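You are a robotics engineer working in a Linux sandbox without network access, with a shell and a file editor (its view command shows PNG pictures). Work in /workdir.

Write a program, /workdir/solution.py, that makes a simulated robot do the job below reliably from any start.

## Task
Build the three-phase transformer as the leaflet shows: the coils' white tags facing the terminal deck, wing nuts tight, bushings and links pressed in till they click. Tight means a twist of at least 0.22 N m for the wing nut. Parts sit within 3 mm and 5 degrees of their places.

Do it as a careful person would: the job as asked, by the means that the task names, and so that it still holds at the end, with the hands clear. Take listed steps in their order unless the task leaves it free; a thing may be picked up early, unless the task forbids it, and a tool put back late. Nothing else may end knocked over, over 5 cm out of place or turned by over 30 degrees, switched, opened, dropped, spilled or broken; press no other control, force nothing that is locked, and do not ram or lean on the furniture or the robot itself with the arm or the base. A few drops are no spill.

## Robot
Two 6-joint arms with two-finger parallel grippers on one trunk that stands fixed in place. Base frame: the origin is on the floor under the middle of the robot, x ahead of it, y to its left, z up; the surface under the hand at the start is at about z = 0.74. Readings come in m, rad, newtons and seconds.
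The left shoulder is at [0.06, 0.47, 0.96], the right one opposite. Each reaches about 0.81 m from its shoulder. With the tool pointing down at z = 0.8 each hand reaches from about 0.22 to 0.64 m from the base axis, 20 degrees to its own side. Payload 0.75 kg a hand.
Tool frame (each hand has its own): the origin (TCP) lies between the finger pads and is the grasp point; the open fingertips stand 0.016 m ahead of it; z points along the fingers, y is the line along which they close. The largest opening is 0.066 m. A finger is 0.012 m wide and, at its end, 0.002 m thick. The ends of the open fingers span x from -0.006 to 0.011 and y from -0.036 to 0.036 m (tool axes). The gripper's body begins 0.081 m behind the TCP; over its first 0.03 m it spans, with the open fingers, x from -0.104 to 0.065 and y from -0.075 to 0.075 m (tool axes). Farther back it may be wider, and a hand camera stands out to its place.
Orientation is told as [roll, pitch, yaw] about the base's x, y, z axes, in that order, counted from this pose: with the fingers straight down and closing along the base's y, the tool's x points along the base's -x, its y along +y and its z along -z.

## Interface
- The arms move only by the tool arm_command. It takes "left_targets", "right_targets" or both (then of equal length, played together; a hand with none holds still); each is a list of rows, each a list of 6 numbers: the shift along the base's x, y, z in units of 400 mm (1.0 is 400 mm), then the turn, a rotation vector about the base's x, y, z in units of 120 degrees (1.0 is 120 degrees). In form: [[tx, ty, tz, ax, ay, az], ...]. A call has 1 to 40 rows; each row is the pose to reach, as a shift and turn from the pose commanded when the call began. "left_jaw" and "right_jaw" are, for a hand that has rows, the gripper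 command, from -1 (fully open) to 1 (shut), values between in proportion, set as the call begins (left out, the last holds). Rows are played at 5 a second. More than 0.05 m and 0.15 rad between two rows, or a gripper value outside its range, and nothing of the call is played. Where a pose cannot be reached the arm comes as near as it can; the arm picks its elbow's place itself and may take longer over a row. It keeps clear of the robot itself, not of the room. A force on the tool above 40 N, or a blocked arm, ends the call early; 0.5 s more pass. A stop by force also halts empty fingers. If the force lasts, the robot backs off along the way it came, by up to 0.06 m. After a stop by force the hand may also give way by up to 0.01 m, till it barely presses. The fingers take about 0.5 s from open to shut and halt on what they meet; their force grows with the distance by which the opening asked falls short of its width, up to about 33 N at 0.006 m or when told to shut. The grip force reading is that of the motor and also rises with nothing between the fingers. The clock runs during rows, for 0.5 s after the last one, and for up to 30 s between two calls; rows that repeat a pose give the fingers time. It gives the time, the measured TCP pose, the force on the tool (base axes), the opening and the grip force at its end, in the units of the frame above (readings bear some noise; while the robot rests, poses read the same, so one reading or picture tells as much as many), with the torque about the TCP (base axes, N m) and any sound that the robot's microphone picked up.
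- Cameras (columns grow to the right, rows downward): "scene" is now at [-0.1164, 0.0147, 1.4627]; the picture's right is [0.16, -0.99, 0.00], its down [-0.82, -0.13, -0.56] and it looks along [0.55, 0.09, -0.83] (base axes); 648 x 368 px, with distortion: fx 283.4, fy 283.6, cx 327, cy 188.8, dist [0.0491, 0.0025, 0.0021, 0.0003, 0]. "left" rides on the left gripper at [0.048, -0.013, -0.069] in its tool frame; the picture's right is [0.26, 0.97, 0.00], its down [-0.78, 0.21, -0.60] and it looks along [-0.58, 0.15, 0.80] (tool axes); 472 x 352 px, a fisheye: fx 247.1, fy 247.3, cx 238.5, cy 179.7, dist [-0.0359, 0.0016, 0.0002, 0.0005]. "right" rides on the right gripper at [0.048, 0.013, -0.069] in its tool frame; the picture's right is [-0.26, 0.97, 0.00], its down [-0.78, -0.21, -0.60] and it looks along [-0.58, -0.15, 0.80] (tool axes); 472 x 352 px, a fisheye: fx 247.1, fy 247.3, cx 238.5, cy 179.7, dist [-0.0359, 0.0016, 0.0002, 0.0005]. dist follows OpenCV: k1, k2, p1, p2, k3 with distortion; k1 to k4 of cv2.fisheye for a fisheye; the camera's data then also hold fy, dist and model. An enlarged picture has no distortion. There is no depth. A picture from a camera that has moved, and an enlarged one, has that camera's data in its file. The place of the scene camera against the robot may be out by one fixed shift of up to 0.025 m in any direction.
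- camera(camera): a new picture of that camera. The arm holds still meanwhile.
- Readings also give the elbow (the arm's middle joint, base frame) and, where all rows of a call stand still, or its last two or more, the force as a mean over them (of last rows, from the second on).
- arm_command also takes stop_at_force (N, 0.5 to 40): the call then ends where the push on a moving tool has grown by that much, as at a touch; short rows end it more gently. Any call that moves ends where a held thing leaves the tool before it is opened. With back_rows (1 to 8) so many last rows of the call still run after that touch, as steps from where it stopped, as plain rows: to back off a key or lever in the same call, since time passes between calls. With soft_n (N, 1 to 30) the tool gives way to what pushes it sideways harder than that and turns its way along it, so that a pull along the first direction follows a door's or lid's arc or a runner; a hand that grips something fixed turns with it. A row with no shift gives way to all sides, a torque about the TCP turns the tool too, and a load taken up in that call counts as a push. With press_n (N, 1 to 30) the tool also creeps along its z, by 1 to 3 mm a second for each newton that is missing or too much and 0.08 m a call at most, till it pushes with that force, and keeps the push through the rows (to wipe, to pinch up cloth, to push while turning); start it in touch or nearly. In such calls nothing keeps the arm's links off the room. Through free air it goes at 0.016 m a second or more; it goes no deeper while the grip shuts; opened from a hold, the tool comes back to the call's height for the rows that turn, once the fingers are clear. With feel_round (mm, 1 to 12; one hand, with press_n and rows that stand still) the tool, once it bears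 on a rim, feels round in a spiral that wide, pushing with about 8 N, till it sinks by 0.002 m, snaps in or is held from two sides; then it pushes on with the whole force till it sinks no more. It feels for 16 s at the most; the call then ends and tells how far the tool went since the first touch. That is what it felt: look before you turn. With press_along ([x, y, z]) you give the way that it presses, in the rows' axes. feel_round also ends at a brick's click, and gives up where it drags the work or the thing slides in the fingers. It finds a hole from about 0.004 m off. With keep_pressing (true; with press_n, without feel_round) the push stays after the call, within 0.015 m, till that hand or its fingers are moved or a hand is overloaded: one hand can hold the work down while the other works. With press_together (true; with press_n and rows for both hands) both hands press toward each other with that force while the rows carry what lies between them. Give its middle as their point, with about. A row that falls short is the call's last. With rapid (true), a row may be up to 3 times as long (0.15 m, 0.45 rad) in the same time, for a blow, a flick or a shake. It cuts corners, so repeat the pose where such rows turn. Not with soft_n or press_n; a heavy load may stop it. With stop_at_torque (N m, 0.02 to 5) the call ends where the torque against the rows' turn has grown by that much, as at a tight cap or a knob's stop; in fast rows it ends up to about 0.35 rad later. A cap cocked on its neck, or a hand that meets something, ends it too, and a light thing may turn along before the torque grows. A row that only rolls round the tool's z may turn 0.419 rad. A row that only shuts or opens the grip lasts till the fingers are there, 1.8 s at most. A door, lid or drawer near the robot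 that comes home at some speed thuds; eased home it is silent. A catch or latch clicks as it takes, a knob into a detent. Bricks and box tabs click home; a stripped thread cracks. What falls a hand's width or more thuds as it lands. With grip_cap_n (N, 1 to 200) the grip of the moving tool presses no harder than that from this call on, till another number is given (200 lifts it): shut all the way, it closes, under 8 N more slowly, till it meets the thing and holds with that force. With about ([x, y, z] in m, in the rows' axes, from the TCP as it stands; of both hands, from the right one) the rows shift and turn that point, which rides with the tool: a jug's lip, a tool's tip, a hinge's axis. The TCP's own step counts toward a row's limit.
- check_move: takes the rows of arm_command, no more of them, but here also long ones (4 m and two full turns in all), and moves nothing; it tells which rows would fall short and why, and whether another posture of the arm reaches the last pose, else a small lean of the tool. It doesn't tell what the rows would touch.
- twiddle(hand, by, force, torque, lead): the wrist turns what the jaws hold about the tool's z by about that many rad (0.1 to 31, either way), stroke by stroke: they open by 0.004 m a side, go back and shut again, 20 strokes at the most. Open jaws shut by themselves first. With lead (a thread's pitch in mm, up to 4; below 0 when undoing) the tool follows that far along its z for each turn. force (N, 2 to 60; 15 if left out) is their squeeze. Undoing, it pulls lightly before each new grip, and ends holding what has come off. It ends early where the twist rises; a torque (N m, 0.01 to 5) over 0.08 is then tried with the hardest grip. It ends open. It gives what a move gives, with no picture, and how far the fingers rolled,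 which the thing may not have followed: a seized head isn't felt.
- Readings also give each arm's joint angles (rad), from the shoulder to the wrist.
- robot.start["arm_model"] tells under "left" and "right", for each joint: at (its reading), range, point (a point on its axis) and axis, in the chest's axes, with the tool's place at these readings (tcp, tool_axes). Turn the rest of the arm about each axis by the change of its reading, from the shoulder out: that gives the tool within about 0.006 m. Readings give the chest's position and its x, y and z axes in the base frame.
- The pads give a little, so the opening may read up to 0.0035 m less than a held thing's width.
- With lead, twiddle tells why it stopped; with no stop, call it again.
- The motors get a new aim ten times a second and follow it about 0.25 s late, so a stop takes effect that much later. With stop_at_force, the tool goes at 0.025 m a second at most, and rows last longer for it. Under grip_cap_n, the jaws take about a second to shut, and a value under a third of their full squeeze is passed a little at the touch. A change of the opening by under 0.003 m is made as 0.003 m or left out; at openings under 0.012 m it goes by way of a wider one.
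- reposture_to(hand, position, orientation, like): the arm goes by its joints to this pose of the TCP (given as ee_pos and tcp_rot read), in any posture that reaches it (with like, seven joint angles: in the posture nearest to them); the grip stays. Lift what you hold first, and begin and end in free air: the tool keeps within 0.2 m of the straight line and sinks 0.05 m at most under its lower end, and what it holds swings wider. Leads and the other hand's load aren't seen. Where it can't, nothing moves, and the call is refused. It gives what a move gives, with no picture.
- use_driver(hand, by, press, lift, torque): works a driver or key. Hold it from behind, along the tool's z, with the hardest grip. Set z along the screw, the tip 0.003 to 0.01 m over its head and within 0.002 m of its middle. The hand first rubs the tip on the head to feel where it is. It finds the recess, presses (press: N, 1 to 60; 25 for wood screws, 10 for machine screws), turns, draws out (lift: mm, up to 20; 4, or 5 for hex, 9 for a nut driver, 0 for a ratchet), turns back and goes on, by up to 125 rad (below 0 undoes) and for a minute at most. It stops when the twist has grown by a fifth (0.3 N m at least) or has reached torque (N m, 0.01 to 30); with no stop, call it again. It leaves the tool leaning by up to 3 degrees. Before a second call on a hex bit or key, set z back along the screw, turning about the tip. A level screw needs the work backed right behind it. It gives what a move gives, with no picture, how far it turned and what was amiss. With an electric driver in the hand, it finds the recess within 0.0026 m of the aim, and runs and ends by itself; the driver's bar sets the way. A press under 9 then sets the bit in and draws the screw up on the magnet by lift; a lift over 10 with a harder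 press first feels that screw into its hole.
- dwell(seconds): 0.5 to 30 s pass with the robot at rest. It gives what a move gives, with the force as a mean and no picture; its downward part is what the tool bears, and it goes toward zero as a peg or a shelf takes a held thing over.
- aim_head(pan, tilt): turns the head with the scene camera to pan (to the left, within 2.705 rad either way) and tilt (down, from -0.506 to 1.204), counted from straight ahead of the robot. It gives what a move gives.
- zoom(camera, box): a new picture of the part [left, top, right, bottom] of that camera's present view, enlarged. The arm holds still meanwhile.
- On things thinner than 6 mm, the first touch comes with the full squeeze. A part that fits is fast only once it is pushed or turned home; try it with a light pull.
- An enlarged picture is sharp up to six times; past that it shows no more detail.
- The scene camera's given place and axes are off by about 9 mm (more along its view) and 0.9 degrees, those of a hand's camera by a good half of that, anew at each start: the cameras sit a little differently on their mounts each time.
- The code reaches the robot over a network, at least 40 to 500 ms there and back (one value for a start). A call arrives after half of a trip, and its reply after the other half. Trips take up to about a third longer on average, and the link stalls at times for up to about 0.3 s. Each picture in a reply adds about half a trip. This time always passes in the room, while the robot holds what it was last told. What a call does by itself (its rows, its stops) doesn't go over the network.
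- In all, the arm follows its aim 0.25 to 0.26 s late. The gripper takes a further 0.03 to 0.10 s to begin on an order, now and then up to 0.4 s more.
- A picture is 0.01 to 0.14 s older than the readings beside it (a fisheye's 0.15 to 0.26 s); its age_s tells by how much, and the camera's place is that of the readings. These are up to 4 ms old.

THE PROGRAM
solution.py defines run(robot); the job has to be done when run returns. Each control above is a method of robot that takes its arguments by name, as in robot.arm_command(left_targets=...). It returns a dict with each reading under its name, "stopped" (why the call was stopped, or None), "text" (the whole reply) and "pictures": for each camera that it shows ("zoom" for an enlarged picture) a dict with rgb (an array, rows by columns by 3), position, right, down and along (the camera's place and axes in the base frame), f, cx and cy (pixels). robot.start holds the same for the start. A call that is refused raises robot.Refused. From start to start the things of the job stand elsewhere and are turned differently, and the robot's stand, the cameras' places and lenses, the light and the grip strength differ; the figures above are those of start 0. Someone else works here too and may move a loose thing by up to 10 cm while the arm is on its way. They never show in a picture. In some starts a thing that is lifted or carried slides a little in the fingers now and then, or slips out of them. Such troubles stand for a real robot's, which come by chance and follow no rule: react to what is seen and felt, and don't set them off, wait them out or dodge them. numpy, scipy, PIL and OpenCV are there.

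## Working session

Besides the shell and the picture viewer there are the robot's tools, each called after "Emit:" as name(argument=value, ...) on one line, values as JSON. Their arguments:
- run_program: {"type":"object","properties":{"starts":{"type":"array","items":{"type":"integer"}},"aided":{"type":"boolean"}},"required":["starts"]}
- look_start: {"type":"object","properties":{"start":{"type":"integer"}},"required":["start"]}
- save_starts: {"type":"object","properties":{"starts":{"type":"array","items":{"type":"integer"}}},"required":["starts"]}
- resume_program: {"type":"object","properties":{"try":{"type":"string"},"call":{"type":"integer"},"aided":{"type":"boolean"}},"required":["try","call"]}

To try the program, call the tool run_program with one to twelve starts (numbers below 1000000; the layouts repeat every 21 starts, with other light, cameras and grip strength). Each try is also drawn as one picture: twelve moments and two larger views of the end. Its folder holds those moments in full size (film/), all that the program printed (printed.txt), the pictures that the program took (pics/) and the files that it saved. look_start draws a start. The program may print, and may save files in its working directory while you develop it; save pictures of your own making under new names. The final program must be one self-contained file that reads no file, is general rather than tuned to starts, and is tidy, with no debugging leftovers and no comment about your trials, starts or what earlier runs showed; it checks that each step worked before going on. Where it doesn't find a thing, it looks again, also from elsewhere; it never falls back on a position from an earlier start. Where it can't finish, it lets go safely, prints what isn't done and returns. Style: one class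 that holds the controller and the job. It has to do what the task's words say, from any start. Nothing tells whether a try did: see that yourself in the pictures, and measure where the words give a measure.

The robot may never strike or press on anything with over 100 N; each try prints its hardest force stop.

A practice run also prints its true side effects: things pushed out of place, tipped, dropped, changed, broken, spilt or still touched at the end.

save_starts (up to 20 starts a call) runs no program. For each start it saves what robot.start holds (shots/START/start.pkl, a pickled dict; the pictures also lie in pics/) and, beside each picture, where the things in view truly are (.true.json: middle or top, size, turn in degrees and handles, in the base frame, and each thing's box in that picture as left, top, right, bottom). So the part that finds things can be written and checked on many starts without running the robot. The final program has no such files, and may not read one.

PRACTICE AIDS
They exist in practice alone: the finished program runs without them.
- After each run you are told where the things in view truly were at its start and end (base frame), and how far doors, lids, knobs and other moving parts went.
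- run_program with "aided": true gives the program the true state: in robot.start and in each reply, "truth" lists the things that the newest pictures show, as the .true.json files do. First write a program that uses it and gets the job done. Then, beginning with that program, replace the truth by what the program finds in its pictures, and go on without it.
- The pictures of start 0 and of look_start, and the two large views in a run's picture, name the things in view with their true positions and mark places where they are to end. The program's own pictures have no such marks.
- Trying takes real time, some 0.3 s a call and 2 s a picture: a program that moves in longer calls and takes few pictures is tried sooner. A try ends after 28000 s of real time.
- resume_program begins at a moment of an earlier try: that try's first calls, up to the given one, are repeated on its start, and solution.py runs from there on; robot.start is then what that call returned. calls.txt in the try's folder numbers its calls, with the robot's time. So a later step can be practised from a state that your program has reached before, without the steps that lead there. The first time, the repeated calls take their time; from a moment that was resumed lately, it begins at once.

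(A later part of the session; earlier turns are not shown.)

```bash
cd /workdir && cat src/head.py src/kin.py src/consts.py src/grips.py
```

```text
from contextlib import suppress
from functools import cache
from itertools import product
from types import SimpleNamespace

import cv2
import numpy as np
from scipy.optimize import least_squares
from scipy.spatial import ConvexHull
from scipy.spatial.transform import Rotation

# ---------------------------------------------------------------- frames

X, Y, Z = np.eye(3)
DOWN = np.diag([-1.0, 1.0, -1.0])


def turn(vector):
    return Rotation.from_rotvec(vector).as_matrix()


def turn_of(matrix):
    return Rotation.from_matrix(matrix[:3, :3]).as_rotvec()


def spin(axis, angle):
    c, s = np.cos(angle), np.sin(angle)
    i, j = (axis + 1) % 3, (axis + 2) % 3
    m = np.zeros(np.shape(angle) + (3, 3))
    m[..., axis, axis], m[..., i, i], m[..., i, j], m[..., j, i], m[..., j, j] = 1, c, -s, s, c
    return m


def pose(position=(0, 0, 0), rotation=np.eye(3)):
    m = np.zeros(max(np.shape(position)[:-1], rotation.shape[:-2]) + (4, 4))
    m[..., :3, :3], m[..., :3, 3], m[..., 3, 3] = rotation, position, 1
    return m


def inverse(m):
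    return pose(-m[:3, :3].T @ m[:3, 3], m[:3, :3].T)


def apply(m, points):
    return np.asarray(points) @ m[:3, :3].T + m[:3, 3]


def unit(v):
    return v / np.maximum(np.linalg.norm(v, axis=-1, keepdims=True), 1e-12)


def wrap(angle):
    return (angle + np.pi) % (2 * np.pi) - np.pi


def aimed(yaw, tilt):
    """Tool axes for fingers that lean by tilt from straight down toward the heading yaw."""
    return spin(2, yaw) @ spin(1, -tilt) @ DOWN


# ---------------------------------------------------------------- arms

SIDE = {"left": -1.0, "right": 1.0}
SHOULDER = {"left": np.array([0.06, 0.47, 0.96]), "right": np.array([0.06, -0.47, 0.96])}
UPPER, ELBOW_SET, FOREARM, HAND = 0.30585, 0.19595, 0.3, 0.1997
LOW = np.array([-3.054, -1.815, 0.035, -3.054, -1.833, -3.054])
HIGH = np.array([3.054, 1.222, 3.107, 3.054, 2.199, 3.054])
STIFFNESS = np.array([43.0, 265.0, 227.0, 78.0, 37.0, 10.4])
PLAY = np.array([1.0, 3.9, 0.6, 2.5, 2.5, 3.5]) * 1e-3
RUB = np.array([0.0, 0.5, 0.7, 0.0, 0.0, 0.0])


def chain(hand, q):
    """Tool pose, and a point and the direction of each joint's axis."""
    s, start = SIDE[hand], SHOULDER[hand]
    r1 = spin(2, s * q[0])
    elbow = start + r1 @ spin(1, q[1] + ELBOW_SET) @ Z * UPPER
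    r3 = r1 @ spin(1, q[1] + q[2])
    wrist = elbow + r3[:, 2] * FOREARM
    r4 = r3 @ spin(2, s * q[3])
    r6 = r4 @ spin(1, q[4]) @ spin(2, s * q[5])
    points = np.array([start, start, elbow, wrist, wrist, wrist])
    axes = np.array([s * Z, r1[:, 1], r1[:, 1], s * r3[:, 2], r4[:, 1], s * r6[:, 2]])
    return pose(wrist + r6[:, 2] * HAND, r6), points, axes


def solve_arm(hand, tools):
    """Joint angles for one tool pose or many, with the elbow up and the wrist bent forward."""
    s = SIDE[hand]
    v = tools[..., :3, 3] - tools[..., :3, 2] * HAND - SHOULDER[hand]
    far = np.linalg.norm(v, axis=-1)
    bend = np.arccos(np.clip((far ** 2 - UPPER ** 2 - FOREARM ** 2) / (2 * UPPER * FOREARM), -1, 1))
    heading = np.arctan2(v[..., 1], v[..., 0])
    lean = np.arccos(v[..., 2] / far) - np.arctan2(FOREARM * np.sin(bend), UPPER + FOREARM * np.cos(bend))
    m = np.swapaxes(spin(2, heading) @ spin(1, lean + bend), -1, -2) @ tools[..., :3, :3]
    return np.stack([s * heading, lean - ELBOW_SET, bend + ELBOW_SET, s * np.arctan2(m[..., 1, 2], m[..., 0, 2]),
                     np.arccos(np.clip(m[..., 2, 2], -1, 1)), s * np.arctan2(m[..., 2, 1], -m[..., 2, 0])], -1)


def jacobian(hand, q, point=None):
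    tool, points, axes = chain(hand, q)
    return np.vstack([np.cross(axes, (tool[:3, 3] if point is None else point) - points).T, axes.T])


def droop(hand, q, load=0.0):
    """How far the weight of the arm and its load bends each soft joint, and the play that friction leaves it."""
    tool, points, axes = chain(hand, q)
    weights = [(points[2], 2, 14.0), (points[3] + 0.08 * tool[:3, 2], 6, 5.0), (tool[:3, 3], 6, load)]
    bent = sum((np.cross(at - points, -weight * Z) * axes).sum(1) * (np.arange(6) < bearers)
               for at, bearers, weight in weights) / STIFFNESS
    return bent, PLAY + RUB * np.abs(bent)


def strain(q, load):
    """The moment that the shoulder bears in one posture or many."""
    upper, fore = q[..., 1] + ELBOW_SET, q[..., 1] + q[..., 2]
    outward = np.cos(q[..., 4]) * np.sin(fore) + np.sin(q[..., 4]) * np.cos(q[..., 3]) * np.cos(fore)
    return (6.65 + load * UPPER) * np.sin(upper) + (4.18 + load * FOREARM) * np.sin(fore) + (1.0 + load * HAND) * outward


def shoulder_held(hand, q, angle):
    """The posture with the shoulder at this angle instead, and the tool at the same height and slant."""
    height = UPPER * (np.cos(q[1] + ELBOW_SET) - np.cos(angle + ELBOW_SET)) + FOREARM * np.cos(q[1] + q[2])
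    other = np.r_[q[0], angle, np.arccos(np.clip(height / FOREARM, -1, 1)) - angle, q[3:]]
    tool, points, _ = chain(hand, q)
    return solve_arm(hand, pose(chain(hand, other)[1][3] - points[3]) @ tool)


def awkwardness(hand, tools, slack=0.0):
    """A cost for each tool pose; infinite out of reach and too near a joint's limit or a singular posture."""
    q = solve_arm(hand, tools)
    bend, wrist = q[..., 2] - ELBOW_SET, q[..., 4]
    room = (np.minimum(q - LOW, HIGH - q) * [1, 4, 1, 1, 1, 1]).min(-1)
    cost = 3 * np.maximum(0.6 - bend, 0) + 2 * np.maximum(0.5 - wrist, 0) + 2 * np.maximum(0.4 - room, 0)
    return np.where(np.minimum(np.minimum(bend, wrist) - 0.1, room) < 0.15 - slack, np.inf, cost + 0.1 * q[..., 3] ** 2)


def permitted(q):
    """The nearest posture that keeps off the joints' limits, the stretched elbow and the straight wrist."""
    return np.clip(q, np.maximum(LOW + 0.1, [-4, -4, 0.4, -4, 0.2, -4]), HIGH - [0.1, 0.0, 0.1, 0.1, 0.1, 0.1])


def between(first, last, share):
    """The pose that share of the way from first to last."""
    return pose(first[:3, 3] + share * (last - first)[:3, 3],
                turn(share * turn_of(last[:3, :3] @ first[:3, :3].T)) @ first[:3, :3])


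def joint_steps(hand, first, last, stride=0.028, swing=0.11):
    """Joint angles on the straight way between two postures, so close that the tool makes short steps."""
    rates = [jacobian(hand, first + share * (last - first)) @ (last - first) for share in (0, 0.25, 0.5, 0.75, 1)]
    count = int(max(max(np.linalg.norm(r[:3]) / stride, np.linalg.norm(r[3:]) / swing) for r in rates)) + 1
    return [first + (last - first) * (i + 1) / count for i in range(count)]

ROW_UNITS = np.array([0.4] * 3 + [np.radians(120)] * 3)
WEIGHTS = {"yoke": 6.3, "inner": 2.0, "green": 2.7, "yellow": 2.7, "red": 2.7}
SHOULDER_STRENGTH = 12.2
TIGHT = 0.45
STAND_OFF, LIFT, HOVER = 0.045, 0.035, 0.012
PARKED = {hand: solve_arm(hand, pose((0.22, -side * 0.55, 1.12), DOWN)) for hand, side in SIDE.items()}
RELAY_COST = 2.5
ASIDES = (0.0, 0.012, -0.012, 0.024, -0.024)
SLIDE_GRID = np.arange(-32, 33) * 0.01
CUBE = np.array(list(product((-1, 1), repeat=3)))
COILS = ("green", "yellow", "red")
WALLS = {"ring": 0.0208, "inner": 0.0165, **dict.fromkeys(COILS, 0.0248)}
TURNED = COILS + ("ring", "inner", "bushing")
HALF_TURN = [pose(), pose(rotation=spin(2, np.pi))]
ROUND = [pose(rotation=spin(2, angle)) for angle in np.arange(24) * np.pi / 12]


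def kind_of(count, paint, ups, copies):
    """How many the kit holds, the paint to seek, the ways it can lie (its own direction that is up), its symmetry."""
    return SimpleNamespace(count=count, paint=PAINTS.index(paint), ups=ups, copies=np.array(copies))


KIT = {**{paint: kind_of(1, paint, [Z, Y, -Z], [pose()]) for paint in COILS},
       "inner": kind_of(3, "copper", [Z, Y], ROUND), "ring": kind_of(3, "tan", [Z], ROUND),
       "rest": kind_of(1, "tan", [Z], HALF_TURN), "link": kind_of(2, "blue", [Y, X, -Z], HALF_TURN),
       "bushing": kind_of(3, "white", [Y, Z], ROUND), "nut": kind_of(2, "brass", [Y, Z], HALF_TURN),
       "yoke": kind_of(1, "grey", [Z, Y], HALF_TURN)}


def burden(arm, kind, tools):
    """What it costs to lift this kind of part with the tool at these poses; from 1 on the shoulder may be too weak."""
    moments = strain(solve_arm(arm.hand, tools), WEIGHTS.get(kind, 0.0))
    return np.maximum(moments - arm.strength + 1.2, 0) * (kind in WEIGHTS)


def require(condition, trouble):
    if not condition:
        raise RuntimeError(trouble)
# ---------------------------------------------------------------- grips and seats

WIDEST = 0.066


def pinches(width, point, depth, yaws=(0,), cost=0.0):
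    """Tool poses in a part's frame that close on it across the yaw, with the pads that deep over the point (mm)."""
    pad = pose(np.array([-2.5, 0, -depth]) * MM)
    return [(pose(np.array(point) * MM, aimed(yaw, tilt)) @ pad, width * MM, cost)
            for yaw in yaws for tilt in np.radians(np.arange(-175, 180, 10))]


@cache
def grips_of(kind):
    """The ways to hold a part that keep the rest of the gripper off it."""
    quarter, all_round = (np.pi / 2,), np.arange(24) * np.pi / 12
    found = {"ring": lambda: pinches(56, (0, 0, 9), 11),
             "inner": lambda: pinches(39, (0, 0, 54), 10) + pinches(39, (0, 0, 32), 9, cost=0.3),
             "yoke": lambda: pinches(24, (0, 0, 13), 9),
             "nut": lambda: pinches(36, (0, 0, 15), 12, quarter),
             "bushing": lambda: pinches(25.6, (0, 0, 27), 11),
             "link": lambda: pinches(36, (0, 0, 16), 13, quarter)}.get(
        kind, lambda: pinches(58, (0, 0, 47), 11, all_round))()
    usable = []
    for tool, width, cost in found:
        points, margins = gripper_skin("right", int(min(width / MM + 8, 66)))
        if clearance(apply(tool, points), margins, [(SHAPES[kind], pose())]) > 0:
            usable.append((tool, width, cost))
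    tools, widths, costs = map(np.array, zip(*usable))
    return SimpleNamespace(tools=tools, widths=widths, costs=costs)


@cache
def skin_of(kind, spacing=0.008):
    return skin(SHAPES[kind].solids, spacing)


def rough_pinches(tools, part, span):
    """Centre these tool poses on what lies within span of them; returns them, the widths and how unsure each hold is."""
    middle, points = middle_of(part), apply(part.where, skin_of(part.kind, 0.0015 + 0.025 * SHAPES[part.kind].reach))
    points = points[np.linalg.norm((points - middle)[:, :2], axis=1) < 0.045]
    local = (points - tools[:, None, :3, 3]).astype(np.float32) @ tools[:, :3, :3].astype(np.float32)
    back = 0.016 - local[..., 2]
    inside = np.minimum(back, 0.005 + 0.3 * back - np.abs(local[..., 0] - 0.0025))
    inside[(back > 0.036) | (np.abs(local[..., 1]) > span)] = -1
    reaches, slopes, touches = [], [], []
    for side in (1, -1):
        rim, pad, core = (np.where(inside > margin, side * local[..., 1] - 0.095 * back, -1)
                          for margin in (-0.0015, 0.0, 0.003))
        near = pad > pad.max(1, keepdims=True) - 0.0007
        reaches.append(pad.max(1))
        slopes.append((rim.max(1) - core.max(1)) / 0.0045)
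        touches.append((local * near[..., None]).sum(1) / near.sum(1, keepdims=True))
    widths, slope = reaches[0] + reaches[1], np.maximum(*slopes)
    skew = np.linalg.norm((touches[0] - touches[1])[:, ::2], axis=1) / np.maximum(widths, 0.005)
    held = (tools @ pose((touches[0] + touches[1]) / 2))[:, :3, 3]
    lever = np.linalg.norm((held - middle)[:, :2], axis=1) * WEIGHTS.get(part.kind, 0.5)
    sound = (widths > 0.005) & (widths < 0.0595) & (slope < 0.7) & (skew < 1.1) & (lever < 0.06)
    return (tools @ pose(np.outer(reaches[0] - reaches[1], Y) / 2), widths,
            np.where(sound, 2 * sum(slopes) + 2 * skew + 25 * lever, np.inf))


def seat(kind, x, y, z, entry, yaw=None, releases=((0, 0),)):
    """A part's place on the base and the height of what it is threaded over (mm).

    It may be let go in any of the listed ways: so many mm short of its place and leaning by so many degrees.
    """
    where = pose(np.array([x, y, z]) * MM, spin(2, yaw or 0.0))
    ways = [SimpleNamespace(where=nudged(where, np.radians([0, 0, 0, 0, -lean, 0]), apply(where, 0.003 * Z)),
                            gap=gap * MM, lean=lean, cost=0.06 * gap + 0.4 * lean + 3 * (lean > 0)) for gap, lean in releases]
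    mouth = z + 64 if kind in COILS else LIMB_TOP if kind in ("ring", "inner") else entry
    return SimpleNamespace(kind=kind, where=where, rise=(entry - z) * MM, mouth=(mouth - z) * MM, releases=ways,
                           copies=np.array(ROUND) if yaw is None else KIT[kind].copies,
                           fast=kind not in ("nut", "bushing", "link"))


def seats_in_order():
    limbs = [(0, LIMB_TOP), (PITCH, STUD_TOP), (-PITCH, STUD_TOP)]
    slides = [(gap, 0) for gap in (0, 15, 30, 45, 60)]
    return ([seat("ring", 0, y, LIMB_FOOT, top, None, slides) for y, top in limbs]
            + [seat("inner", 0, y, LIMB_FOOT + 11, top, None, slides[:4]) for y, top in limbs]
            + [seat(kind, 0, y, LIMB_FOOT + 11, top, np.pi, slides[:4]) for kind, (y, top) in zip(COILS, limbs)]
            + [seat("yoke", 0, 0, LIMB_TOP, STUD_TOP, np.pi / 2, [(0, 0), (19, 5), (22, 10), (24, 15), (25, 20)])]
            + [seat("nut", 0, y, LIMB_TOP + 21, STUD_TOP) for y in (PITCH, -PITCH)]
            + [seat("bushing", PIN_X, y, DECK, PIN_TOP) for y in (0, PITCH, -PITCH)]
            + [seat("link", SOCKET_X, y, SOCKET_TOP, SOCKET_TOP + 8.3, np.pi / 2) for y in (34, -34)])
```

```bash
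cd /workdir && cat src/control.py
```

```text
class TransformerBuilder:
    """Drives the two arms and builds the transformer."""

    def __init__(self, robot):
        self.robot = robot
        self.lenses = robot.start["pictures"]
        self.gains = {}
        self.scene_fix = pose()
        self.base = None
        self.fixtures = [PLATFORM]
        self.parts = []
        self.seats = seats_in_order()
        self.top = None
        self.sightings = []
        self.sounds = []
        self.phantoms = []
        self.reserved = []
        self.doubts = {kind: np.zeros(len(grips_of(kind).costs)) for kind in KIT if kind != "rest"}
        self.random = np.random.default_rng(0)
        self.arms = [SimpleNamespace(hand=hand, offsets=np.zeros(6), strength=SHOULDER_STRENGTH, held=None, grip=None,
                                     mount=None, lens=None) for hand in SIDE]
        self.take_readings(robot.start)
        for arm in self.arms:
            arm.command = arm.motors - droop(arm.hand, arm.motors)[0]
            arm.lean = np.zeros(6)

    # ------------------------------------------------------------ readings

    def call(self, name, **arguments):
        reply = getattr(self.robot, name)(**arguments)
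        if "left_ee_pos" in reply:
            self.take_readings(reply)
        if reply.get("heard"):
            self.sounds.append(reply["heard"])
        return reply

    def take_readings(self, reply):
        for arm in self.arms:
            hand = arm.hand
            arm.motors = np.delete(reply[hand + "_joint angles"], 2)
            rotation = Rotation.from_euler("xyz", reply[hand + "_tcp_rot"]).as_matrix() @ DOWN
            self.fit_motors(arm, pose(reply[hand + "_ee_pos"], rotation), 0.0006)
            arm.opening = reply[hand + "_width"]
            arm.force, arm.torque = np.array(reply[hand + "_ft_force"]), np.array(reply[hand + "_torque"])

    @staticmethod
    def fit_motors(arm, reported, spread):
        """Refine the joint angles, known to within spread, by a reported tool pose."""
        now, rates = chain(arm.hand, arm.motors)[0], jacobian(arm.hand, arm.motors)
        weighted = rates.T @ belief(0.12, 0.03)
        arm.motors = arm.motors + np.linalg.solve(weighted @ rates + np.eye(6) / spread ** 2,
                                                  weighted @ offset(reported, now, now[:3, 3]))

    @staticmethod
    def joints(arm):
        return arm.motors + arm.offsets

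    def tool(self, arm):
        return chain(arm.hand, self.joints(arm))[0]

    @staticmethod
    def load(arm):
        return WEIGHTS.get(arm.held.kind, 0.0) if arm.held else 0.0

    def overtaxed(self, arm, q, spare=0.0):
        """Whether in this posture the shoulder can hold and lower the load, but not raise it."""
        return self.load(arm) > 0 and strain(q, self.load(arm)) > arm.strength - spare

    # ------------------------------------------------------------ moving

    def follow(self, arm, path, press=0.0, touching=False, rest=1, **options):
        """Drive the joints through these angles, allowing for droop and friction and bearing down with press newtons.

        Returns the reason for an early stop, or None.
        """
        hand, load, commands, stopped = arm.hand, self.load(arm), [], None
        first = before = self.joints(arm)
        for q in path:
            bent, play = droop(hand, q, load - press)
            if not press:
                arm.lean = np.where(np.abs(q - before) > 3e-4, np.sign(q - before), arm.lean)
            last = commands[-1] if commands else arm.command
            commands += joint_steps(hand, last, q - arm.offsets - bent + arm.lean * play, 0.048, 0.14)
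            before = q
        commands += commands[-1:] * rest
        while commands and not stopped:
            origin, batch, commands = chain(hand, arm.command)[0], commands[:40], commands[40:]
            rows = [offset(chain(hand, c)[0], origin, origin[:3, 3]) / ROW_UNITS for c in batch]
            stopped = self.call("arm_command", **{hand + "_targets": np.array(rows).tolist()}, **options)["stopped"]
            arm.command = batch[-1]
        now = self.joints(arm)
        bent, play = droop(hand, now, load)
        if stopped:
            arm.command, arm.lean = arm.motors - bent, np.zeros(6)
        elif not touching:
            driven = (np.abs(now - first) > 0.003) & (arm.lean != 0)
            arm.command = np.where(driven, arm.motors - bent + arm.lean * play, arm.command)
        if load and now[1] - path[-1][1] > 0.03 and (not stopped or "blocked" in stopped):
            arm.strength = np.clip(strain(now, load) - 0.3, SHOULDER_STRENGTH - 1.2, arm.strength)
        if arm.held and arm.opening < 0.0015:
            self.forget(arm.held)
            arm.held = None
            raise RuntimeError("the part slipped out of the fingers")
        return stopped

    def line(self, arm, goal, stride=0.012):
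        """Joint angles along the straight way to a pose; None where it leaves the arm's reach.

        Where the shoulder is too weak to rise, the elbow keeps the height and the tool strays outward.
        """
        hand, start, path = arm.hand, self.tool(arm), [self.joints(arm)]
        span = offset(goal, start, start[:3, 3])
        count = int(max(np.linalg.norm(span[:3]) / stride, np.linalg.norm(span[3:]) / 0.1)) + 1
        for i in range(count):
            tool = between(start, goal, (i + 1) / count)
            q = solve_arm(hand, tool)
            held = shoulder_held(hand, q, path[-1][1])
            path.append(held if q[1] < path[-1][1] and self.overtaxed(arm, held) else q)
            if np.isinf(awkwardness(hand, np.array([tool, chain(hand, path[-1])[0]]), 0.12)).any():
                return None
        return path[1:]

    def glide(self, arm, goal, stride=0.012, **options):
        """Move straight to a pose; True if nothing stopped the arm."""
        path = self.line(arm, goal, stride)
        return path is not None and not self.follow(arm, path, **options)

    def set_jaws(self, arm, opening):
        jaw = float(np.clip(1 - opening / 0.033, -1, 1))
        self.call("arm_command", **{arm.hand + "_targets": [[0.0] * 6] * 2, arm.hand + "_jaw": jaw})

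    # ------------------------------------------------------------ finding a way

    def things(self, without=None):
        """Every shape that stands in the room, with its pose."""
        held = [arm.held for arm in self.arms]
        parts = [p for p in self.parts if p is not without and not any(p is h for h in held)]
        return self.fixtures + [(BASE, self.base)] + [(SHAPES[p.kind], p.where) for p in parts]

    @staticmethod
    def room(arm, q, opening, things, limit, load=None):
        """How clear the gripper, the forearm and a load's points stay of these things, and of the table."""
        points, margins = gripper_skin(arm.hand, int(np.ceil(opening / MM / 2)) * 2)
        if load is not None:
            points, margins = np.vstack([points, load]), np.r_[margins, np.full(len(load), 0.002)]
        tool, joints, _ = chain(arm.hand, q)
        points = apply(tool, points)
        above = (points[:, 2] - TABLE - margins).min()
        if above < -0.01:
            return above, above
        forearm = clearance(np.linspace(joints[2], joints[3], 12), np.full(12, 0.035), things, limit)
        return clearance(points, margins, things, forearm), above

    def way_test(self, arm, ends, room):
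        """A test of whether the way between two postures keeps that room from things, or less of it near the ends."""
        hand, things = arm.hand, self.things()
        load = apply(arm.grip, skin_of(arm.held.kind)) if arm.held else None

        def room_at(q):
            return min(self.room(arm, q, arm.opening, things, room, load))

        gaps = [(chain(hand, q)[0][:3, 3], room_at(q)) for q in ends]

        def free(first, last):
            steps = joint_steps(hand, first, last, 0.014, 0.08)
            if last[1] < first[1] - 0.003 and any(self.overtaxed(arm, q) for q in [first] + steps):
                return False
            for q in steps:
                place = chain(hand, q)[0][:3, 3]
                wanted = min(gap - 0.001 + 0.1 * np.linalg.norm(place - end) for end, gap in gaps)
                if room_at(q) < min(wanted, 0.9 * room):
                    return False
            return True

        return free

    def route(self, arm, goal, room):
        """Joint angles along a free way to a posture; None if none is found."""
        start = self.joints(arm)
        free = self.way_test(arm, (start, goal), room)

        def raised(q, lift, fold, jitter=0.0):
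            step = [0, -lift - 0.5 * fold, fold, 0, 0, 0] + jitter * self.random.normal(size=6)
            if self.overtaxed(arm, start):
                step[1:3] = 0, -lift
            return permitted(q + step)

        ways = [(0, 0, 0), (0.1, 0, 0), (0.2, 0, 0), (0.33, 0, 0), (0.15, 0.3, 0), (0.3, 0.3, 0), (0.45, 0.1, 0), (0.3, 0.6, 0)]
        ways += [(self.random.uniform(0.05, 0.6), self.random.uniform(-0.2, 0.7), 0.08) for _ in range(35)]
        exits, entries = [], []
        for way in ways:
            out, into = (raised(q, *way) if way[0] else q for q in (start, goal))
            new_exits = [out] if free(start, out) else []
            new_entries = [into] if free(into, goal) else []
            pairs = list(product(new_exits, entries)) + list(product(exits + new_exits, new_entries))
            exits, entries = exits + new_exits, entries + new_entries
            for out, into in pairs[-6:]:
                if free(out, into):
                    legs = [(start, out), (out, into), (into, goal)]
                    return [q for a, b in legs if a is not b for q in joint_steps(arm.hand, a, b) + [b]]
        return None

    def travel(self, arm, goal, room=0.012):
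        """Go to a posture through free air, if need be with less room to spare; True on arrival."""
        path = self.route(arm, goal, room) or self.route(arm, goal, room / 3)
        return path is not None and not self.follow(arm, path, rest=0)

    def parked(self, arm):
        return np.abs(PARKED[arm.hand] - self.joints(arm)).max() < 0.15

    def park(self, arm):
        goal = PARKED[arm.hand]
        if self.parked(arm):
            return True
        if self.base is None:
            return not self.follow(arm, joint_steps(arm.hand, self.joints(arm), goal))
        return self.travel(arm, goal)

    # ------------------------------------------------------------ looking

    def scene_view(self, points):
        """An enlarged picture of these points from the head."""
        lens = self.lenses["scene"]
        box = frame_box(lens, self.scene_fix @ camera_pose(lens), points)
        picture = self.call("zoom", camera="scene", box=box.tolist())["pictures"]["zoom"]
        if "scene" not in self.gains:
            self.gains["scene"] = table_gains(picture["rgb"])
        return make_view(picture, self.scene_fix @ camera_pose(picture), self.gains["scene"])

    def hand_view(self, arm, points):
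        """An enlarged picture of these points from the hand."""
        box = frame_box(self.lenses[arm.hand], self.tool(arm) @ arm.lens, points)
        picture = self.call("zoom", camera=arm.hand, box=box.tolist())["pictures"]["zoom"]
        self.fit_motors(arm, camera_pose(picture) @ inverse(arm.mount), 0.02)
        return make_view(picture, self.tool(arm) @ arm.lens, self.gains[arm.hand])

    def blockers(self, without=None):
        """What may hide an outline: the parts, the fingers and what they hold."""
        found = [(body, where, 0.001) for body, where in self.things(without)[len(self.fixtures):]]
        for arm in self.arms:
            found.append((fingers_shape(round(arm.opening / MM)), self.tool(arm), 0.001))
            if arm.held and arm.held is not without:
                found.append((SHAPES[arm.held.kind], self.tool(arm) @ arm.grip, 0.002))
        return [entry for entry in found if entry[0] is not without]

    # ------------------------------------------------------------ calibration

    def calibrate_lens(self, arm):
        """Find where the hand's camera truly sits, by the fingers in its picture."""
        self.follow(arm, [self.joints(arm)], rest=0)
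        self.set_jaws(arm, 0.04)
        picture = self.call("zoom", camera=arm.hand, box=[118, 70, 358, 290])["pictures"]["zoom"]
        before = chain(arm.hand, arm.motors)[0]
        self.call("dwell", seconds=0.5)
        arm.mount = inverse(between(before, chain(arm.hand, arm.motors)[0], 0.5)) @ camera_pose(picture)
        self.gains[arm.hand] = table_gains(self.lenses[arm.hand]["rgb"])
        view, fingers = make_view(picture, arm.mount, self.gains[arm.hand]), shape(*finger_pieces(arm.opening))
        found = refine([view], fingers, slide(view, fingers, pose(), 0.012)[0], pose(), belief(5, 0.5), (),
                       (14, 10, 6, 4, 3, 3))
        arm.lens = inverse(found.where) @ arm.mount
        return found.score

    def sight_base(self, arm, radius):
        """Look at the base from the hand and keep the sighting for the calibration."""
        view = self.hand_view(arm, apply(self.base, BASE.corners * 1.15))
        others, where = self.blockers(BASE), self.base
        for reach in (radius, radius / 4):
            where = slide(view, BASE, where, reach, others)[0]
        found = refine([view], BASE, where, where, belief(20, 4), others, (12, 10, 8, 6, 4, 3, 3))
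        if found.score > 0.55 and found.support > 120:
            self.sightings.append((arm, arm.motors, inverse(found.where) @ self.tool(arm)))
            self.fit_offsets()
        return found

    def fit_offsets(self):
        """Fit the joints' zero errors and the base's place to all sightings."""
        guess = self.base

        def placed(x):
            return pose((*(guess[:2, 3] + x[:2]), TABLE), spin(2, x[2] + turn_of(guess)[2]))

        def misses(x):
            offsets, rows = dict(zip(SIDE, x[3:].reshape(2, 6))), []
            for arm, motors, tool_in_base in self.sightings:
                tool = chain(arm.hand, motors + offsets[arm.hand])[0]
                rows.append(offset(placed(x) @ tool_in_base, tool, tool[:3, 3]) / ([0.0006] * 3 + [0.003] * 3))
            return np.r_[np.ravel(rows), x / np.r_[0.03, 0.03, 0.1, np.tile([0.01, 0.02, 0.02, 0.06, 0.06, 0.1], 2)]]

        start = np.r_[np.zeros(3), self.arms[0].offsets, self.arms[1].offsets]
        best = least_squares(misses, start, loss="soft_l1", f_scale=2.0, x_scale=0.01).x
        self.base = placed(best)
        for arm, offsets in zip(self.arms, best[3:].reshape(2, 6)):
            arm.offsets = offsets

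    def outlooks(self, arm, point, tilts):
        """Postures, with the tool's tilt in this range, from which the hand's camera looks at the point."""
        side, things, found = SIDE[arm.hand], self.things(), []
        for _ in range(1500):
            heading, tilt, roll, distance = self.random.uniform((-0.5, tilts[0], -0.5, 0.18), (1.7, tilts[1], 0.5, 0.3))
            rotation = spin(2, side * heading) @ spin(1, -tilt) @ spin(0, roll) @ DOWN
            sight = rotation @ arm.lens[:3, :3] @ unit(np.r_[self.random.uniform((-0.35, -0.4), (0.35, 0.0)), 1])
            tool = pose(point - distance * sight - rotation @ arm.lens[:3, 3], rotation)
            q = solve_arm(arm.hand, tool)
            if awkwardness(arm.hand, tool) < 1.0 and min(self.room(arm, q, WIDEST, things, 0.04)) > 0.035:
                found.append(q)
        return np.array(found)

    def calibrate_arm(self, arm):
        """Look at the base with the wrist in postures as unlike as may be."""
        self.set_jaws(arm, WIDEST)
        found = self.outlooks(arm, apply(self.base, (-0.04, 0, 0.05)), (-0.1, 1.1))
        chosen = [found[np.argmin(np.linalg.norm(found - found.mean(0), axis=1))]]
        while len(chosen) < 8:
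            chosen.append(found[np.argmax(np.linalg.norm(found[:, None] - np.array(chosen), axis=2).min(1))])
        for q in chosen[:1] + sorted(chosen[1:], key=lambda q: q[3]):
            if self.travel(arm, q, 0.035):
                self.sight_base(arm, 0.012 if self.sighted(arm) > 1 else 0.035)
        return self.sighted(arm) >= 4

    def sighted(self, arm):
        return sum(entry[0] is arm for entry in self.sightings)
```

```bash
cd /workdir && cat src/planning.py
```

```text
    # ------------------------------------------------------------ planning

    def open_seats(self, kinds=KIT):
        return [place for place in self.seats if place.kind in kinds and not any(p.seat is place for p in self.parts)]

    def station(self, part, where, rise=LIFT, copies=None, release=None):
        """What every grip of each arm costs with the part at this pose and raised by so much; reach alone, as yet."""
        tools = where @ (KIT[part.kind].copies if copies is None else copies)[:, None] @ grips_of(part.kind).tools
        costs = np.array([awkwardness(hand, tools) + awkwardness(hand, pose(rise * Z) @ tools) for hand in SIDE]) / 2
        burdens = np.array([burden(arm, part.kind, tools) for arm in self.arms])
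        costs += 0.3 * burdens if release or rise < HOVER else np.where(burdens < 1, burdens, np.inf)
        costs = np.where(tools[..., 2, 2] < -0.2, costs + (release.cost if release else 0), np.inf)
        return SimpleNamespace(where=where, rise=rise, release=release, tools=tools, costs=costs, least=costs.min(1),
                               checked=set())

    def seat_stations(self, part, place):
        return [self.station(part, pose(way.gap * Z) @ self.base @ way.where, place.rise + HOVER - way.gap, place.copies,
                             way) for way in place.releases]

    def threaded(self, part):
        """Whether the part is on its limb, stud or pin already, and turned about right."""
        if part.perch is None:
            return False
        error = inverse(self.base @ part.perch.where) @ part.where
        return error[2, 3] < part.perch.mouth - 0.002 and (part.kind not in COILS or error[0, 0] > 0.85)

    def lift_for(self, part):
        """How far the part has to rise before it can be moved on."""
        if part.perch is None:
            return LIFT
        return max((self.base @ part.perch.where - part.where)[2, 3] + part.perch.rise, 0) + HOVER

    def crowding(self, arm, things, tool, width, rise=LIFT):
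        """The cost of how near the hand comes to things as it closes in, lets go or lifts there."""
        least = 0.007
        stops = [(tool @ pose(-back * Z), min(width + 0.008, WIDEST)) for back in (0, 0.02, STAND_OFF)]
        stops += [(pose(height * Z) @ tool, width) for height in np.linspace(0, rise, int(rise / 0.025) + 2)[1:]]
        for stop, opening in stops:
            least, above = self.room(arm, solve_arm(arm.hand, stop), opening, things, least)
            if least < 0 or above < -0.0005 or np.isinf(awkwardness(arm.hand, stop, 0.05)):
                return np.inf
        return 2.5 * (1 - least / 0.007) ** 2

    def cheapest(self, part, ways):
        """The first move of the cheapest of these chains of stations, or None."""
        grips, things = grips_of(part.kind), self.things(part)
        extra = grips.costs + self.doubts[part.kind]
        while True:
            legs = [[a.least + b.least + extra for a, b in zip(way, way[1:])] for way in ways]
            totals = [sum(leg.min() + RELAY_COST for leg in way) for way in legs]
            ways = [way for way, total in zip(ways, totals) if total < np.inf]
            if not ways:
                return None
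            legs = [leg for leg, total in zip(legs, totals) if total < np.inf]
            best = int(np.argmin([total for total in totals if total < np.inf]))
            chosen, settled = [], True
            for i, leg in enumerate(legs[best]):
                side, grip = np.unravel_index(np.argmin(leg), leg.shape)
                for place in ways[best][i:i + 2]:
                    copy = np.argmin(place.costs[side, :, grip])
                    arm, tool, width = self.arms[side], place.tools[copy, grip], grips.widths[grip]
                    chosen.append((arm, tool, grip))
                    if (side, copy, grip) not in place.checked:
                        place.checked.add((side, copy, grip))
                        place.costs[side, copy, grip] += self.crowding(arm, things, tool, width, place.rise)
                        place.least[side, grip], settled = place.costs[side, :, grip].min(), False
            if settled:
                (arm, take, grip), end = chosen[0], ways[best][1]
                return SimpleNamespace(cost=min(totals), part=part, arm=arm, take=take, put=chosen[1][1], grip=grip,
                                       width=grips.widths[grip], aside=0.0, end=end.where, release=end.release, stroke=None)

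    def table_room(self, part, ends, things):
        """How far the part would lie from these things and from the table's edge, at each of many poses."""
        free = self.top.copy()
        for body, where in things:
            cv2.fillConvexPoly(free, cv2.convexHull(cells_of(apply(where, body.corners))[:, ::-1]), 0)
        cells = cells_of(skin_of(part.kind, 0.012) @ np.swapaxes(ends[..., :3, :3], -1, -2) + ends[..., None, :3, 3])
        return cv2.distanceTransform(free, cv2.DIST_L2, 3)[cells[..., 0], cells[..., 1]].min(-1) * CELL

    def landings(self, part, lie, yaws, effort=lambda ends: 0.0):
        """Some poses, unlike each other, in which the part has room to lie this way on the table, and their costs."""
        grid = np.array(list(product(np.arange(0.28, 0.57, 0.02), np.arange(-0.56, 0.57, 0.02), yaws)))
        centred = pose(-apply(lie, SHAPES[part.kind].middle) * [1, 1, 0]) @ grounded(part.kind, lie)
        ends = pose(grid * [1, 1, 0], spin(2, grid[:, 2])) @ centred
        room = self.table_room(part, ends, self.things(part) + self.reserved)
        costs = 25 * np.maximum(0.07 - room, 0) + np.abs(grid[:, :2] - (0.4, 0)).sum(1) + effort(ends)
        costs[(room < 0.012) | (np.linalg.norm(grid[:, :2] - middle_of(part)[:2], axis=1) < 0.04)] = np.inf
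        found = []
        while len(found) < min(6 * len(yaws), 72) and costs.min() < np.inf:
            best = np.argmin(costs)
            found.append((costs[best], ends[best]))
            apart = grid - grid[best]
            costs[(np.linalg.norm(apart[:, :2], axis=1) < 0.1) & (np.abs(wrap(apart[:, 2])) < 0.4)] = np.inf
        return found

    def plan(self, part, place):
        """How to bring the part to its seat or, by way of the table, nearer to it; None if there is no way."""
        start = self.station(part, part.where, 0.001 if self.threaded(part) else self.lift_for(part))
        goals = self.seat_stations(part, place)
        direct = self.cheapest(part, [(start, goal) for goal in goals])
        if self.threaded(part) or direct and direct.cost < 2 * RELAY_COST:
            return direct
        relays = []
        for up in KIT[part.kind].ups:
            if up @ part.where[2, :3] > 0.9 or up[2] > 0.9:
                yaws = np.arange(0, 2 * np.pi / (len(KIT[part.kind].copies) if up[2] > 0.9 else 1) - 0.01, np.pi / 6)
                relays += [self.station(part, end) for _, end in self.landings(part, resting(part.kind, up, Z, 0.0), yaws)]
        return self.cheapest(part, [(start, goal) for goal in goals] + list(product([start], relays, goals)))

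    def rough_offers(self, arm, part, by_wall):
        """Many tool poses of any slant that pinch the part, or a hollow part's wall: cost, pose and width of each."""
        top, count, tools = apply(part.where, SHAPES[part.kind].corners)[:, 2].max(), 40000, np.zeros((0, 4, 4))
        for _ in range(25):
            yaw, roll, tilt = self.random.uniform((-np.pi, -0.6, -1.3), (np.pi, 0.6, 1.3), (count, 3)).T
            axes = spin(2, yaw) @ spin(0, roll) @ spin(1, tilt) @ DOWN
            pads = middle_of(part) + self.random.uniform(-0.012, 0.012, (count, 3))
            pads += axes[:, :, 1] * self.random.choice((-1, 1), (count, 1)) * by_wall * WALLS.get(part.kind, 0)
            pads[:, 2] = self.random.uniform(max(top - 0.02, TABLE + 0.003), top, count)
            drawn = pose(pads - axes @ (0.0025, 0, 0.01), axes)
            tools = np.concatenate([tools, drawn[np.isfinite(awkwardness(arm.hand, drawn))]])
            if len(tools) > 6000:
                break
        offers = []
        for batch in np.split(tools, np.arange(500, len(tools), 500)):
            batch, widths, costs = rough_pinches(batch, part, 0.014 if by_wall else 1)
            costs += (awkwardness(arm.hand, batch) + awkwardness(arm.hand, pose(LIFT * Z) @ batch)) / 2 + by_wall
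            loads = burden(arm, part.kind, batch)
            costs += np.where(loads < (1 if part.kind == "yoke" else 2.5), 0.5 * loads, np.inf)
            offers += [offer for offer in zip(costs, batch, widths) if offer[0] < np.inf]
        return sorted(offers, key=lambda offer: offer[0])

    def rough_grip(self, part, things):
        """The best grip that can take the part from among these things, or None; closing may drag the part aside."""
        best, itself = SimpleNamespace(cost=np.inf), [(SHAPES[part.kind], part.where)]
        for by_wall, arm in product((False, True)[:1 + (part.kind in WALLS)], self.arms):
            offers = self.rough_offers(arm, part, by_wall) if best.cost > 3 * by_wall else []
            for (cost, tool, width), aside in product(offers, ASIDES):
                cost, tool, span = cost + 60 * abs(aside), tool @ pose(aside * Y), width + 2 * abs(aside)
                if cost >= best.cost or span > 0.0595:
                    continue
                touch = -min(self.room(arm, solve_arm(arm.hand, tool), min(span + 0.008, WIDEST), itself, 0.001))
                if touch < (0.0035 if by_wall else 0.0005):
                    cost += 500 * max(touch, 0) + self.crowding(arm, things, tool, span)
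                    if cost < best.cost:
                        best = SimpleNamespace(cost=cost, part=part, arm=arm, take=tool, grip=None, width=width,
                                               aside=aside, release=None, stroke=None)
        return best if best.cost < np.inf else None

    def choose_spot(self, move, lie):
        """Complete a move that ends on the table, with the part lying this way; None if there is no room.

        Where the shoulder cannot raise the part, the move is left to the other joints.
        """
        part, arm, things = move.part, move.arm, self.things(move.part)
        hold = inverse(part.where) @ move.take @ pose(-move.aside * Y)
        shoulder = solve_arm(arm.hand, move.take)[1] if burden(arm, part.kind, move.take) >= 1 else -np.inf

        def effort(ends):
            puts = ends @ hold
            costs = (awkwardness(arm.hand, puts) + awkwardness(arm.hand, pose(LIFT * Z) @ puts)) / 2
            return np.where(solve_arm(arm.hand, puts)[:, 1] > shoulder, costs + burden(arm, part.kind, puts), np.inf)

        goals = np.min([goal.least for goal in self.seat_stations(part, self.open_seats([part.kind])[0])], 0)
        offers, least = [], np.inf
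        for cost, end in self.landings(part, lie, np.arange(24) * np.pi / 12, effort):
            onward = self.station(part, end).least
            offers.append((cost + min((onward + goals).min(), 2 * RELAY_COST + onward.min(), 4 * RELAY_COST), end))
        for cost, end in sorted(offers, key=lambda offer: offer[0]):
            if cost < least:
                cost += self.crowding(arm, things, pose(0.001 * Z) @ end @ hold, move.width)
                if cost < least:
                    least, move.end, move.put = cost, end, end @ hold
        return move if least < np.inf else None

    def touch_offers(self, arm, part):
        """Many tool poses that set both fingertips on the part's flat top: cost, pose and opening of each."""
        body, middle, count = SHAPES[part.kind], middle_of(part), 60000
        corners = apply(part.where, body.corners)
        spots = self.random.uniform(corners.min(0), corners.max(0), (count, 3))
        spots[:, 2] = corners[:, 2].max()
        yaw, tilt, openings = self.random.uniform((-np.pi, -1.2, 0.004), (np.pi, 1.2, 0.045), (count, 3)).T
        axes = aimed(yaw, tilt)
        edges = np.where(tilt[:, None] > 0, (0.0075, 0, 0.016), (-0.0025, 0, 0.016))
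        tools = pose(spots + 0.002 * Z - np.einsum("nij,nj->ni", axes, edges), axes)
        costs = awkwardness(arm.hand, tools) + 40 * np.linalg.norm((spots - middle)[:, :2], axis=1) - 15 * openings
        good = np.nonzero(np.isfinite(costs))[0]
        for side, probe in product((-0.5, 0.5), (X, -X, Y, -Y)):
            tips = spots[good] + side * openings[good, None] * axes[good, :, 1] + 0.003 * probe - 0.0015 * Z
            good = good[hidden(middle + 5 * Z, tips, body, part.where, 0.0)]
        return [(costs[i], arm, tools[i], openings[i]) for i in good]

    def remoteness(self, part, things):
        """For shifts of the part on a centimetre grid: how much sliding is then left before it lies handy."""
        shifts = np.stack(np.meshgrid(SLIDE_GRID, SLIDE_GRID, [0.0], indexing="ij"), -1)[:, :, 0]
        fixed, room = (self.table_room(part, pose(shifts) @ part.where, these) for these in (things, self.things(part)))
        reach = np.min([np.linalg.norm((middle_of(part) + shifts - SHOULDER[hand])[..., :2], axis=-1) for hand in SIDE], 0)
        toll = np.where(fixed > 0, np.where(room > 0.004, 0.01, 0.025), 1.0)
        left = 6 * np.maximum(reach - (0.47 if part.kind == "yoke" else 0.55), 0) + 4 * np.maximum(0.03 - room, 0) + toll
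        for _ in SLIDE_GRID:
            left = np.minimum(left, cv2.erode(left, cv2.getStructuringElement(cv2.MORPH_CROSS, (3, 3))) + toll)
        return left

    def plan_slide(self, part, things):
        """The best way to slide the part between these things toward a handier place, or None."""
        strokes = spin(2, np.arange(24) * np.pi / 12)[:, None, :, 0] * np.arange(16)[:, None] * 0.01
        room = self.table_room(part, pose(strokes) @ part.where, things)
        cells = ((strokes[..., :2] - SLIDE_GRID[0]) / 0.01).round().astype(int)
        left = self.remoteness(part, self.standing(part))[cells[..., 0], cells[..., 1]]
        offers = sorted((offer for arm in self.arms for offer in self.touch_offers(arm, part)), key=lambda offer: offer[0])
        moves, itself = [], [(SHAPES[part.kind], part.where)]
        for cost, arm, tool, opening in offers[:600]:
            cost += self.crowding(arm, things, tool, opening)
            if np.isinf(cost) or self.room(arm, solve_arm(arm.hand, tool), opening, itself, 0.001)[0] < 0:
                continue
            fine = (room >= min(room[0, 0], 0.006)) & np.isfinite(awkwardness(arm.hand, pose(strokes) @ tool))
            while True:
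                gains = (left[0, 0] - left) * np.logical_and.accumulate(fine, 1)
                way, last = np.unravel_index(np.argmax(gains), gains.shape)
                clear = [self.room(arm, q, opening, things, 0.002)[0] > 0
                         for q in solve_arm(arm.hand, pose(strokes[way, 1:last + 1]) @ tool)]
                if all(clear):
                    break
                fine[way, 1 + clear.index(False)] = False
            moves.append(SimpleNamespace(cost=cost + 4.5 - 12 * gains.max(), gain=gains.max(), part=part, arm=arm, take=tool,
                                         grip=None, width=opening, release=None, stroke=strokes[way, last]))
            if len(moves) == 12:
                break
        return min((move for move in moves if move.gain > 0.015), key=lambda move: move.cost, default=None)

    def standing(self, part):
        """The things that are not to be moved out of this part's way."""
        movable = [p.where for p in self.loose() if p.kind != "rest" and p.perch is None]
        return [thing for thing in self.things(part) if not any(thing[1] is where for where in movable)]

    def free_up(self, part, things):
        """The best move that lifts or slides the part from among these things to a roomier place, or None."""
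        lift = self.rough_grip(part, things)
        moves = [lift and self.choose_spot(lift, part.where)]
        if part.perch is None and (not moves[0] or lift.cost > 3):
            moves.append(self.plan_slide(part, things))
        return min(filter(None, moves), key=lambda move: move.cost, default=None)

    def plan_shift(self, part, depth=2):
        """A move that takes the part to a roomy place, or else one that clears a part out of its way; or None."""
        move = self.free_up(part, self.things(part))
        wanted = None if move or depth == 0 else self.free_up(part, self.standing(part))
        if not wanted:
            return move
        shifts = [pose()] if wanted.stroke is None else pose(np.linspace(0, wanted.stroke, 12))
        others = [p for p in self.loose() if p is not part and p.kind != "rest" and p.perch is None]
        for shift, other in product(shifts, others):
            thing = [(SHAPES[other.kind], other.where)]
            if (np.isinf(self.crowding(wanted.arm, thing, shift @ wanted.take, wanted.width))
                    or wanted.stroke is not None and self.table_room(part, shift @ part.where, thing) < 0.008):
                self.reserved = [(SHAPES[part.kind], ahead @ part.where) for ahead in shifts]
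                move, self.reserved = self.plan_shift(other, depth - 1), []
                return move
        return None

    def next_move(self, place):
        """The best move toward filling this seat, or None."""
        for part in self.loose():
            lowered = grounded(part.kind, part.where)
            part.where = lowered if (part.where - lowered)[2, 3] < 0.004 else part.where
        parts = [part for part in self.loose() if part.perch is place] or self.loose(place.kind)
        moves = [move for move in (self.plan(part, place) for part in parts) if move]
        moves = moves or [move for move in (self.plan_shift(part) for part in parts if not self.threaded(part)) if move]
        return min(moves, key=lambda move: move.cost, default=None)

    def hemmed_in(self, part):
        """Whether the parts that go onto the base before this one would make it hard to take."""
        order = [place.kind for place in self.seats]
        coming = [(SHAPES[place.kind], self.base @ place.where) for place in self.seats[:order.index(part.kind)]]
        fixed = self.fixtures + [(BASE, self.base)]
        if np.linalg.norm(middle_of(part) - self.base[:3, 3]) > 0.2:
            return False
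        now, later = (self.rough_grip(part, things) for things in (fixed, fixed + coming))
        if not now or now.cost > 3:
            now, later = (self.plan_slide(part, things) for things in (fixed, fixed + coming))
        return now is not None and (later is None or later.cost > now.cost + 1.5)
```

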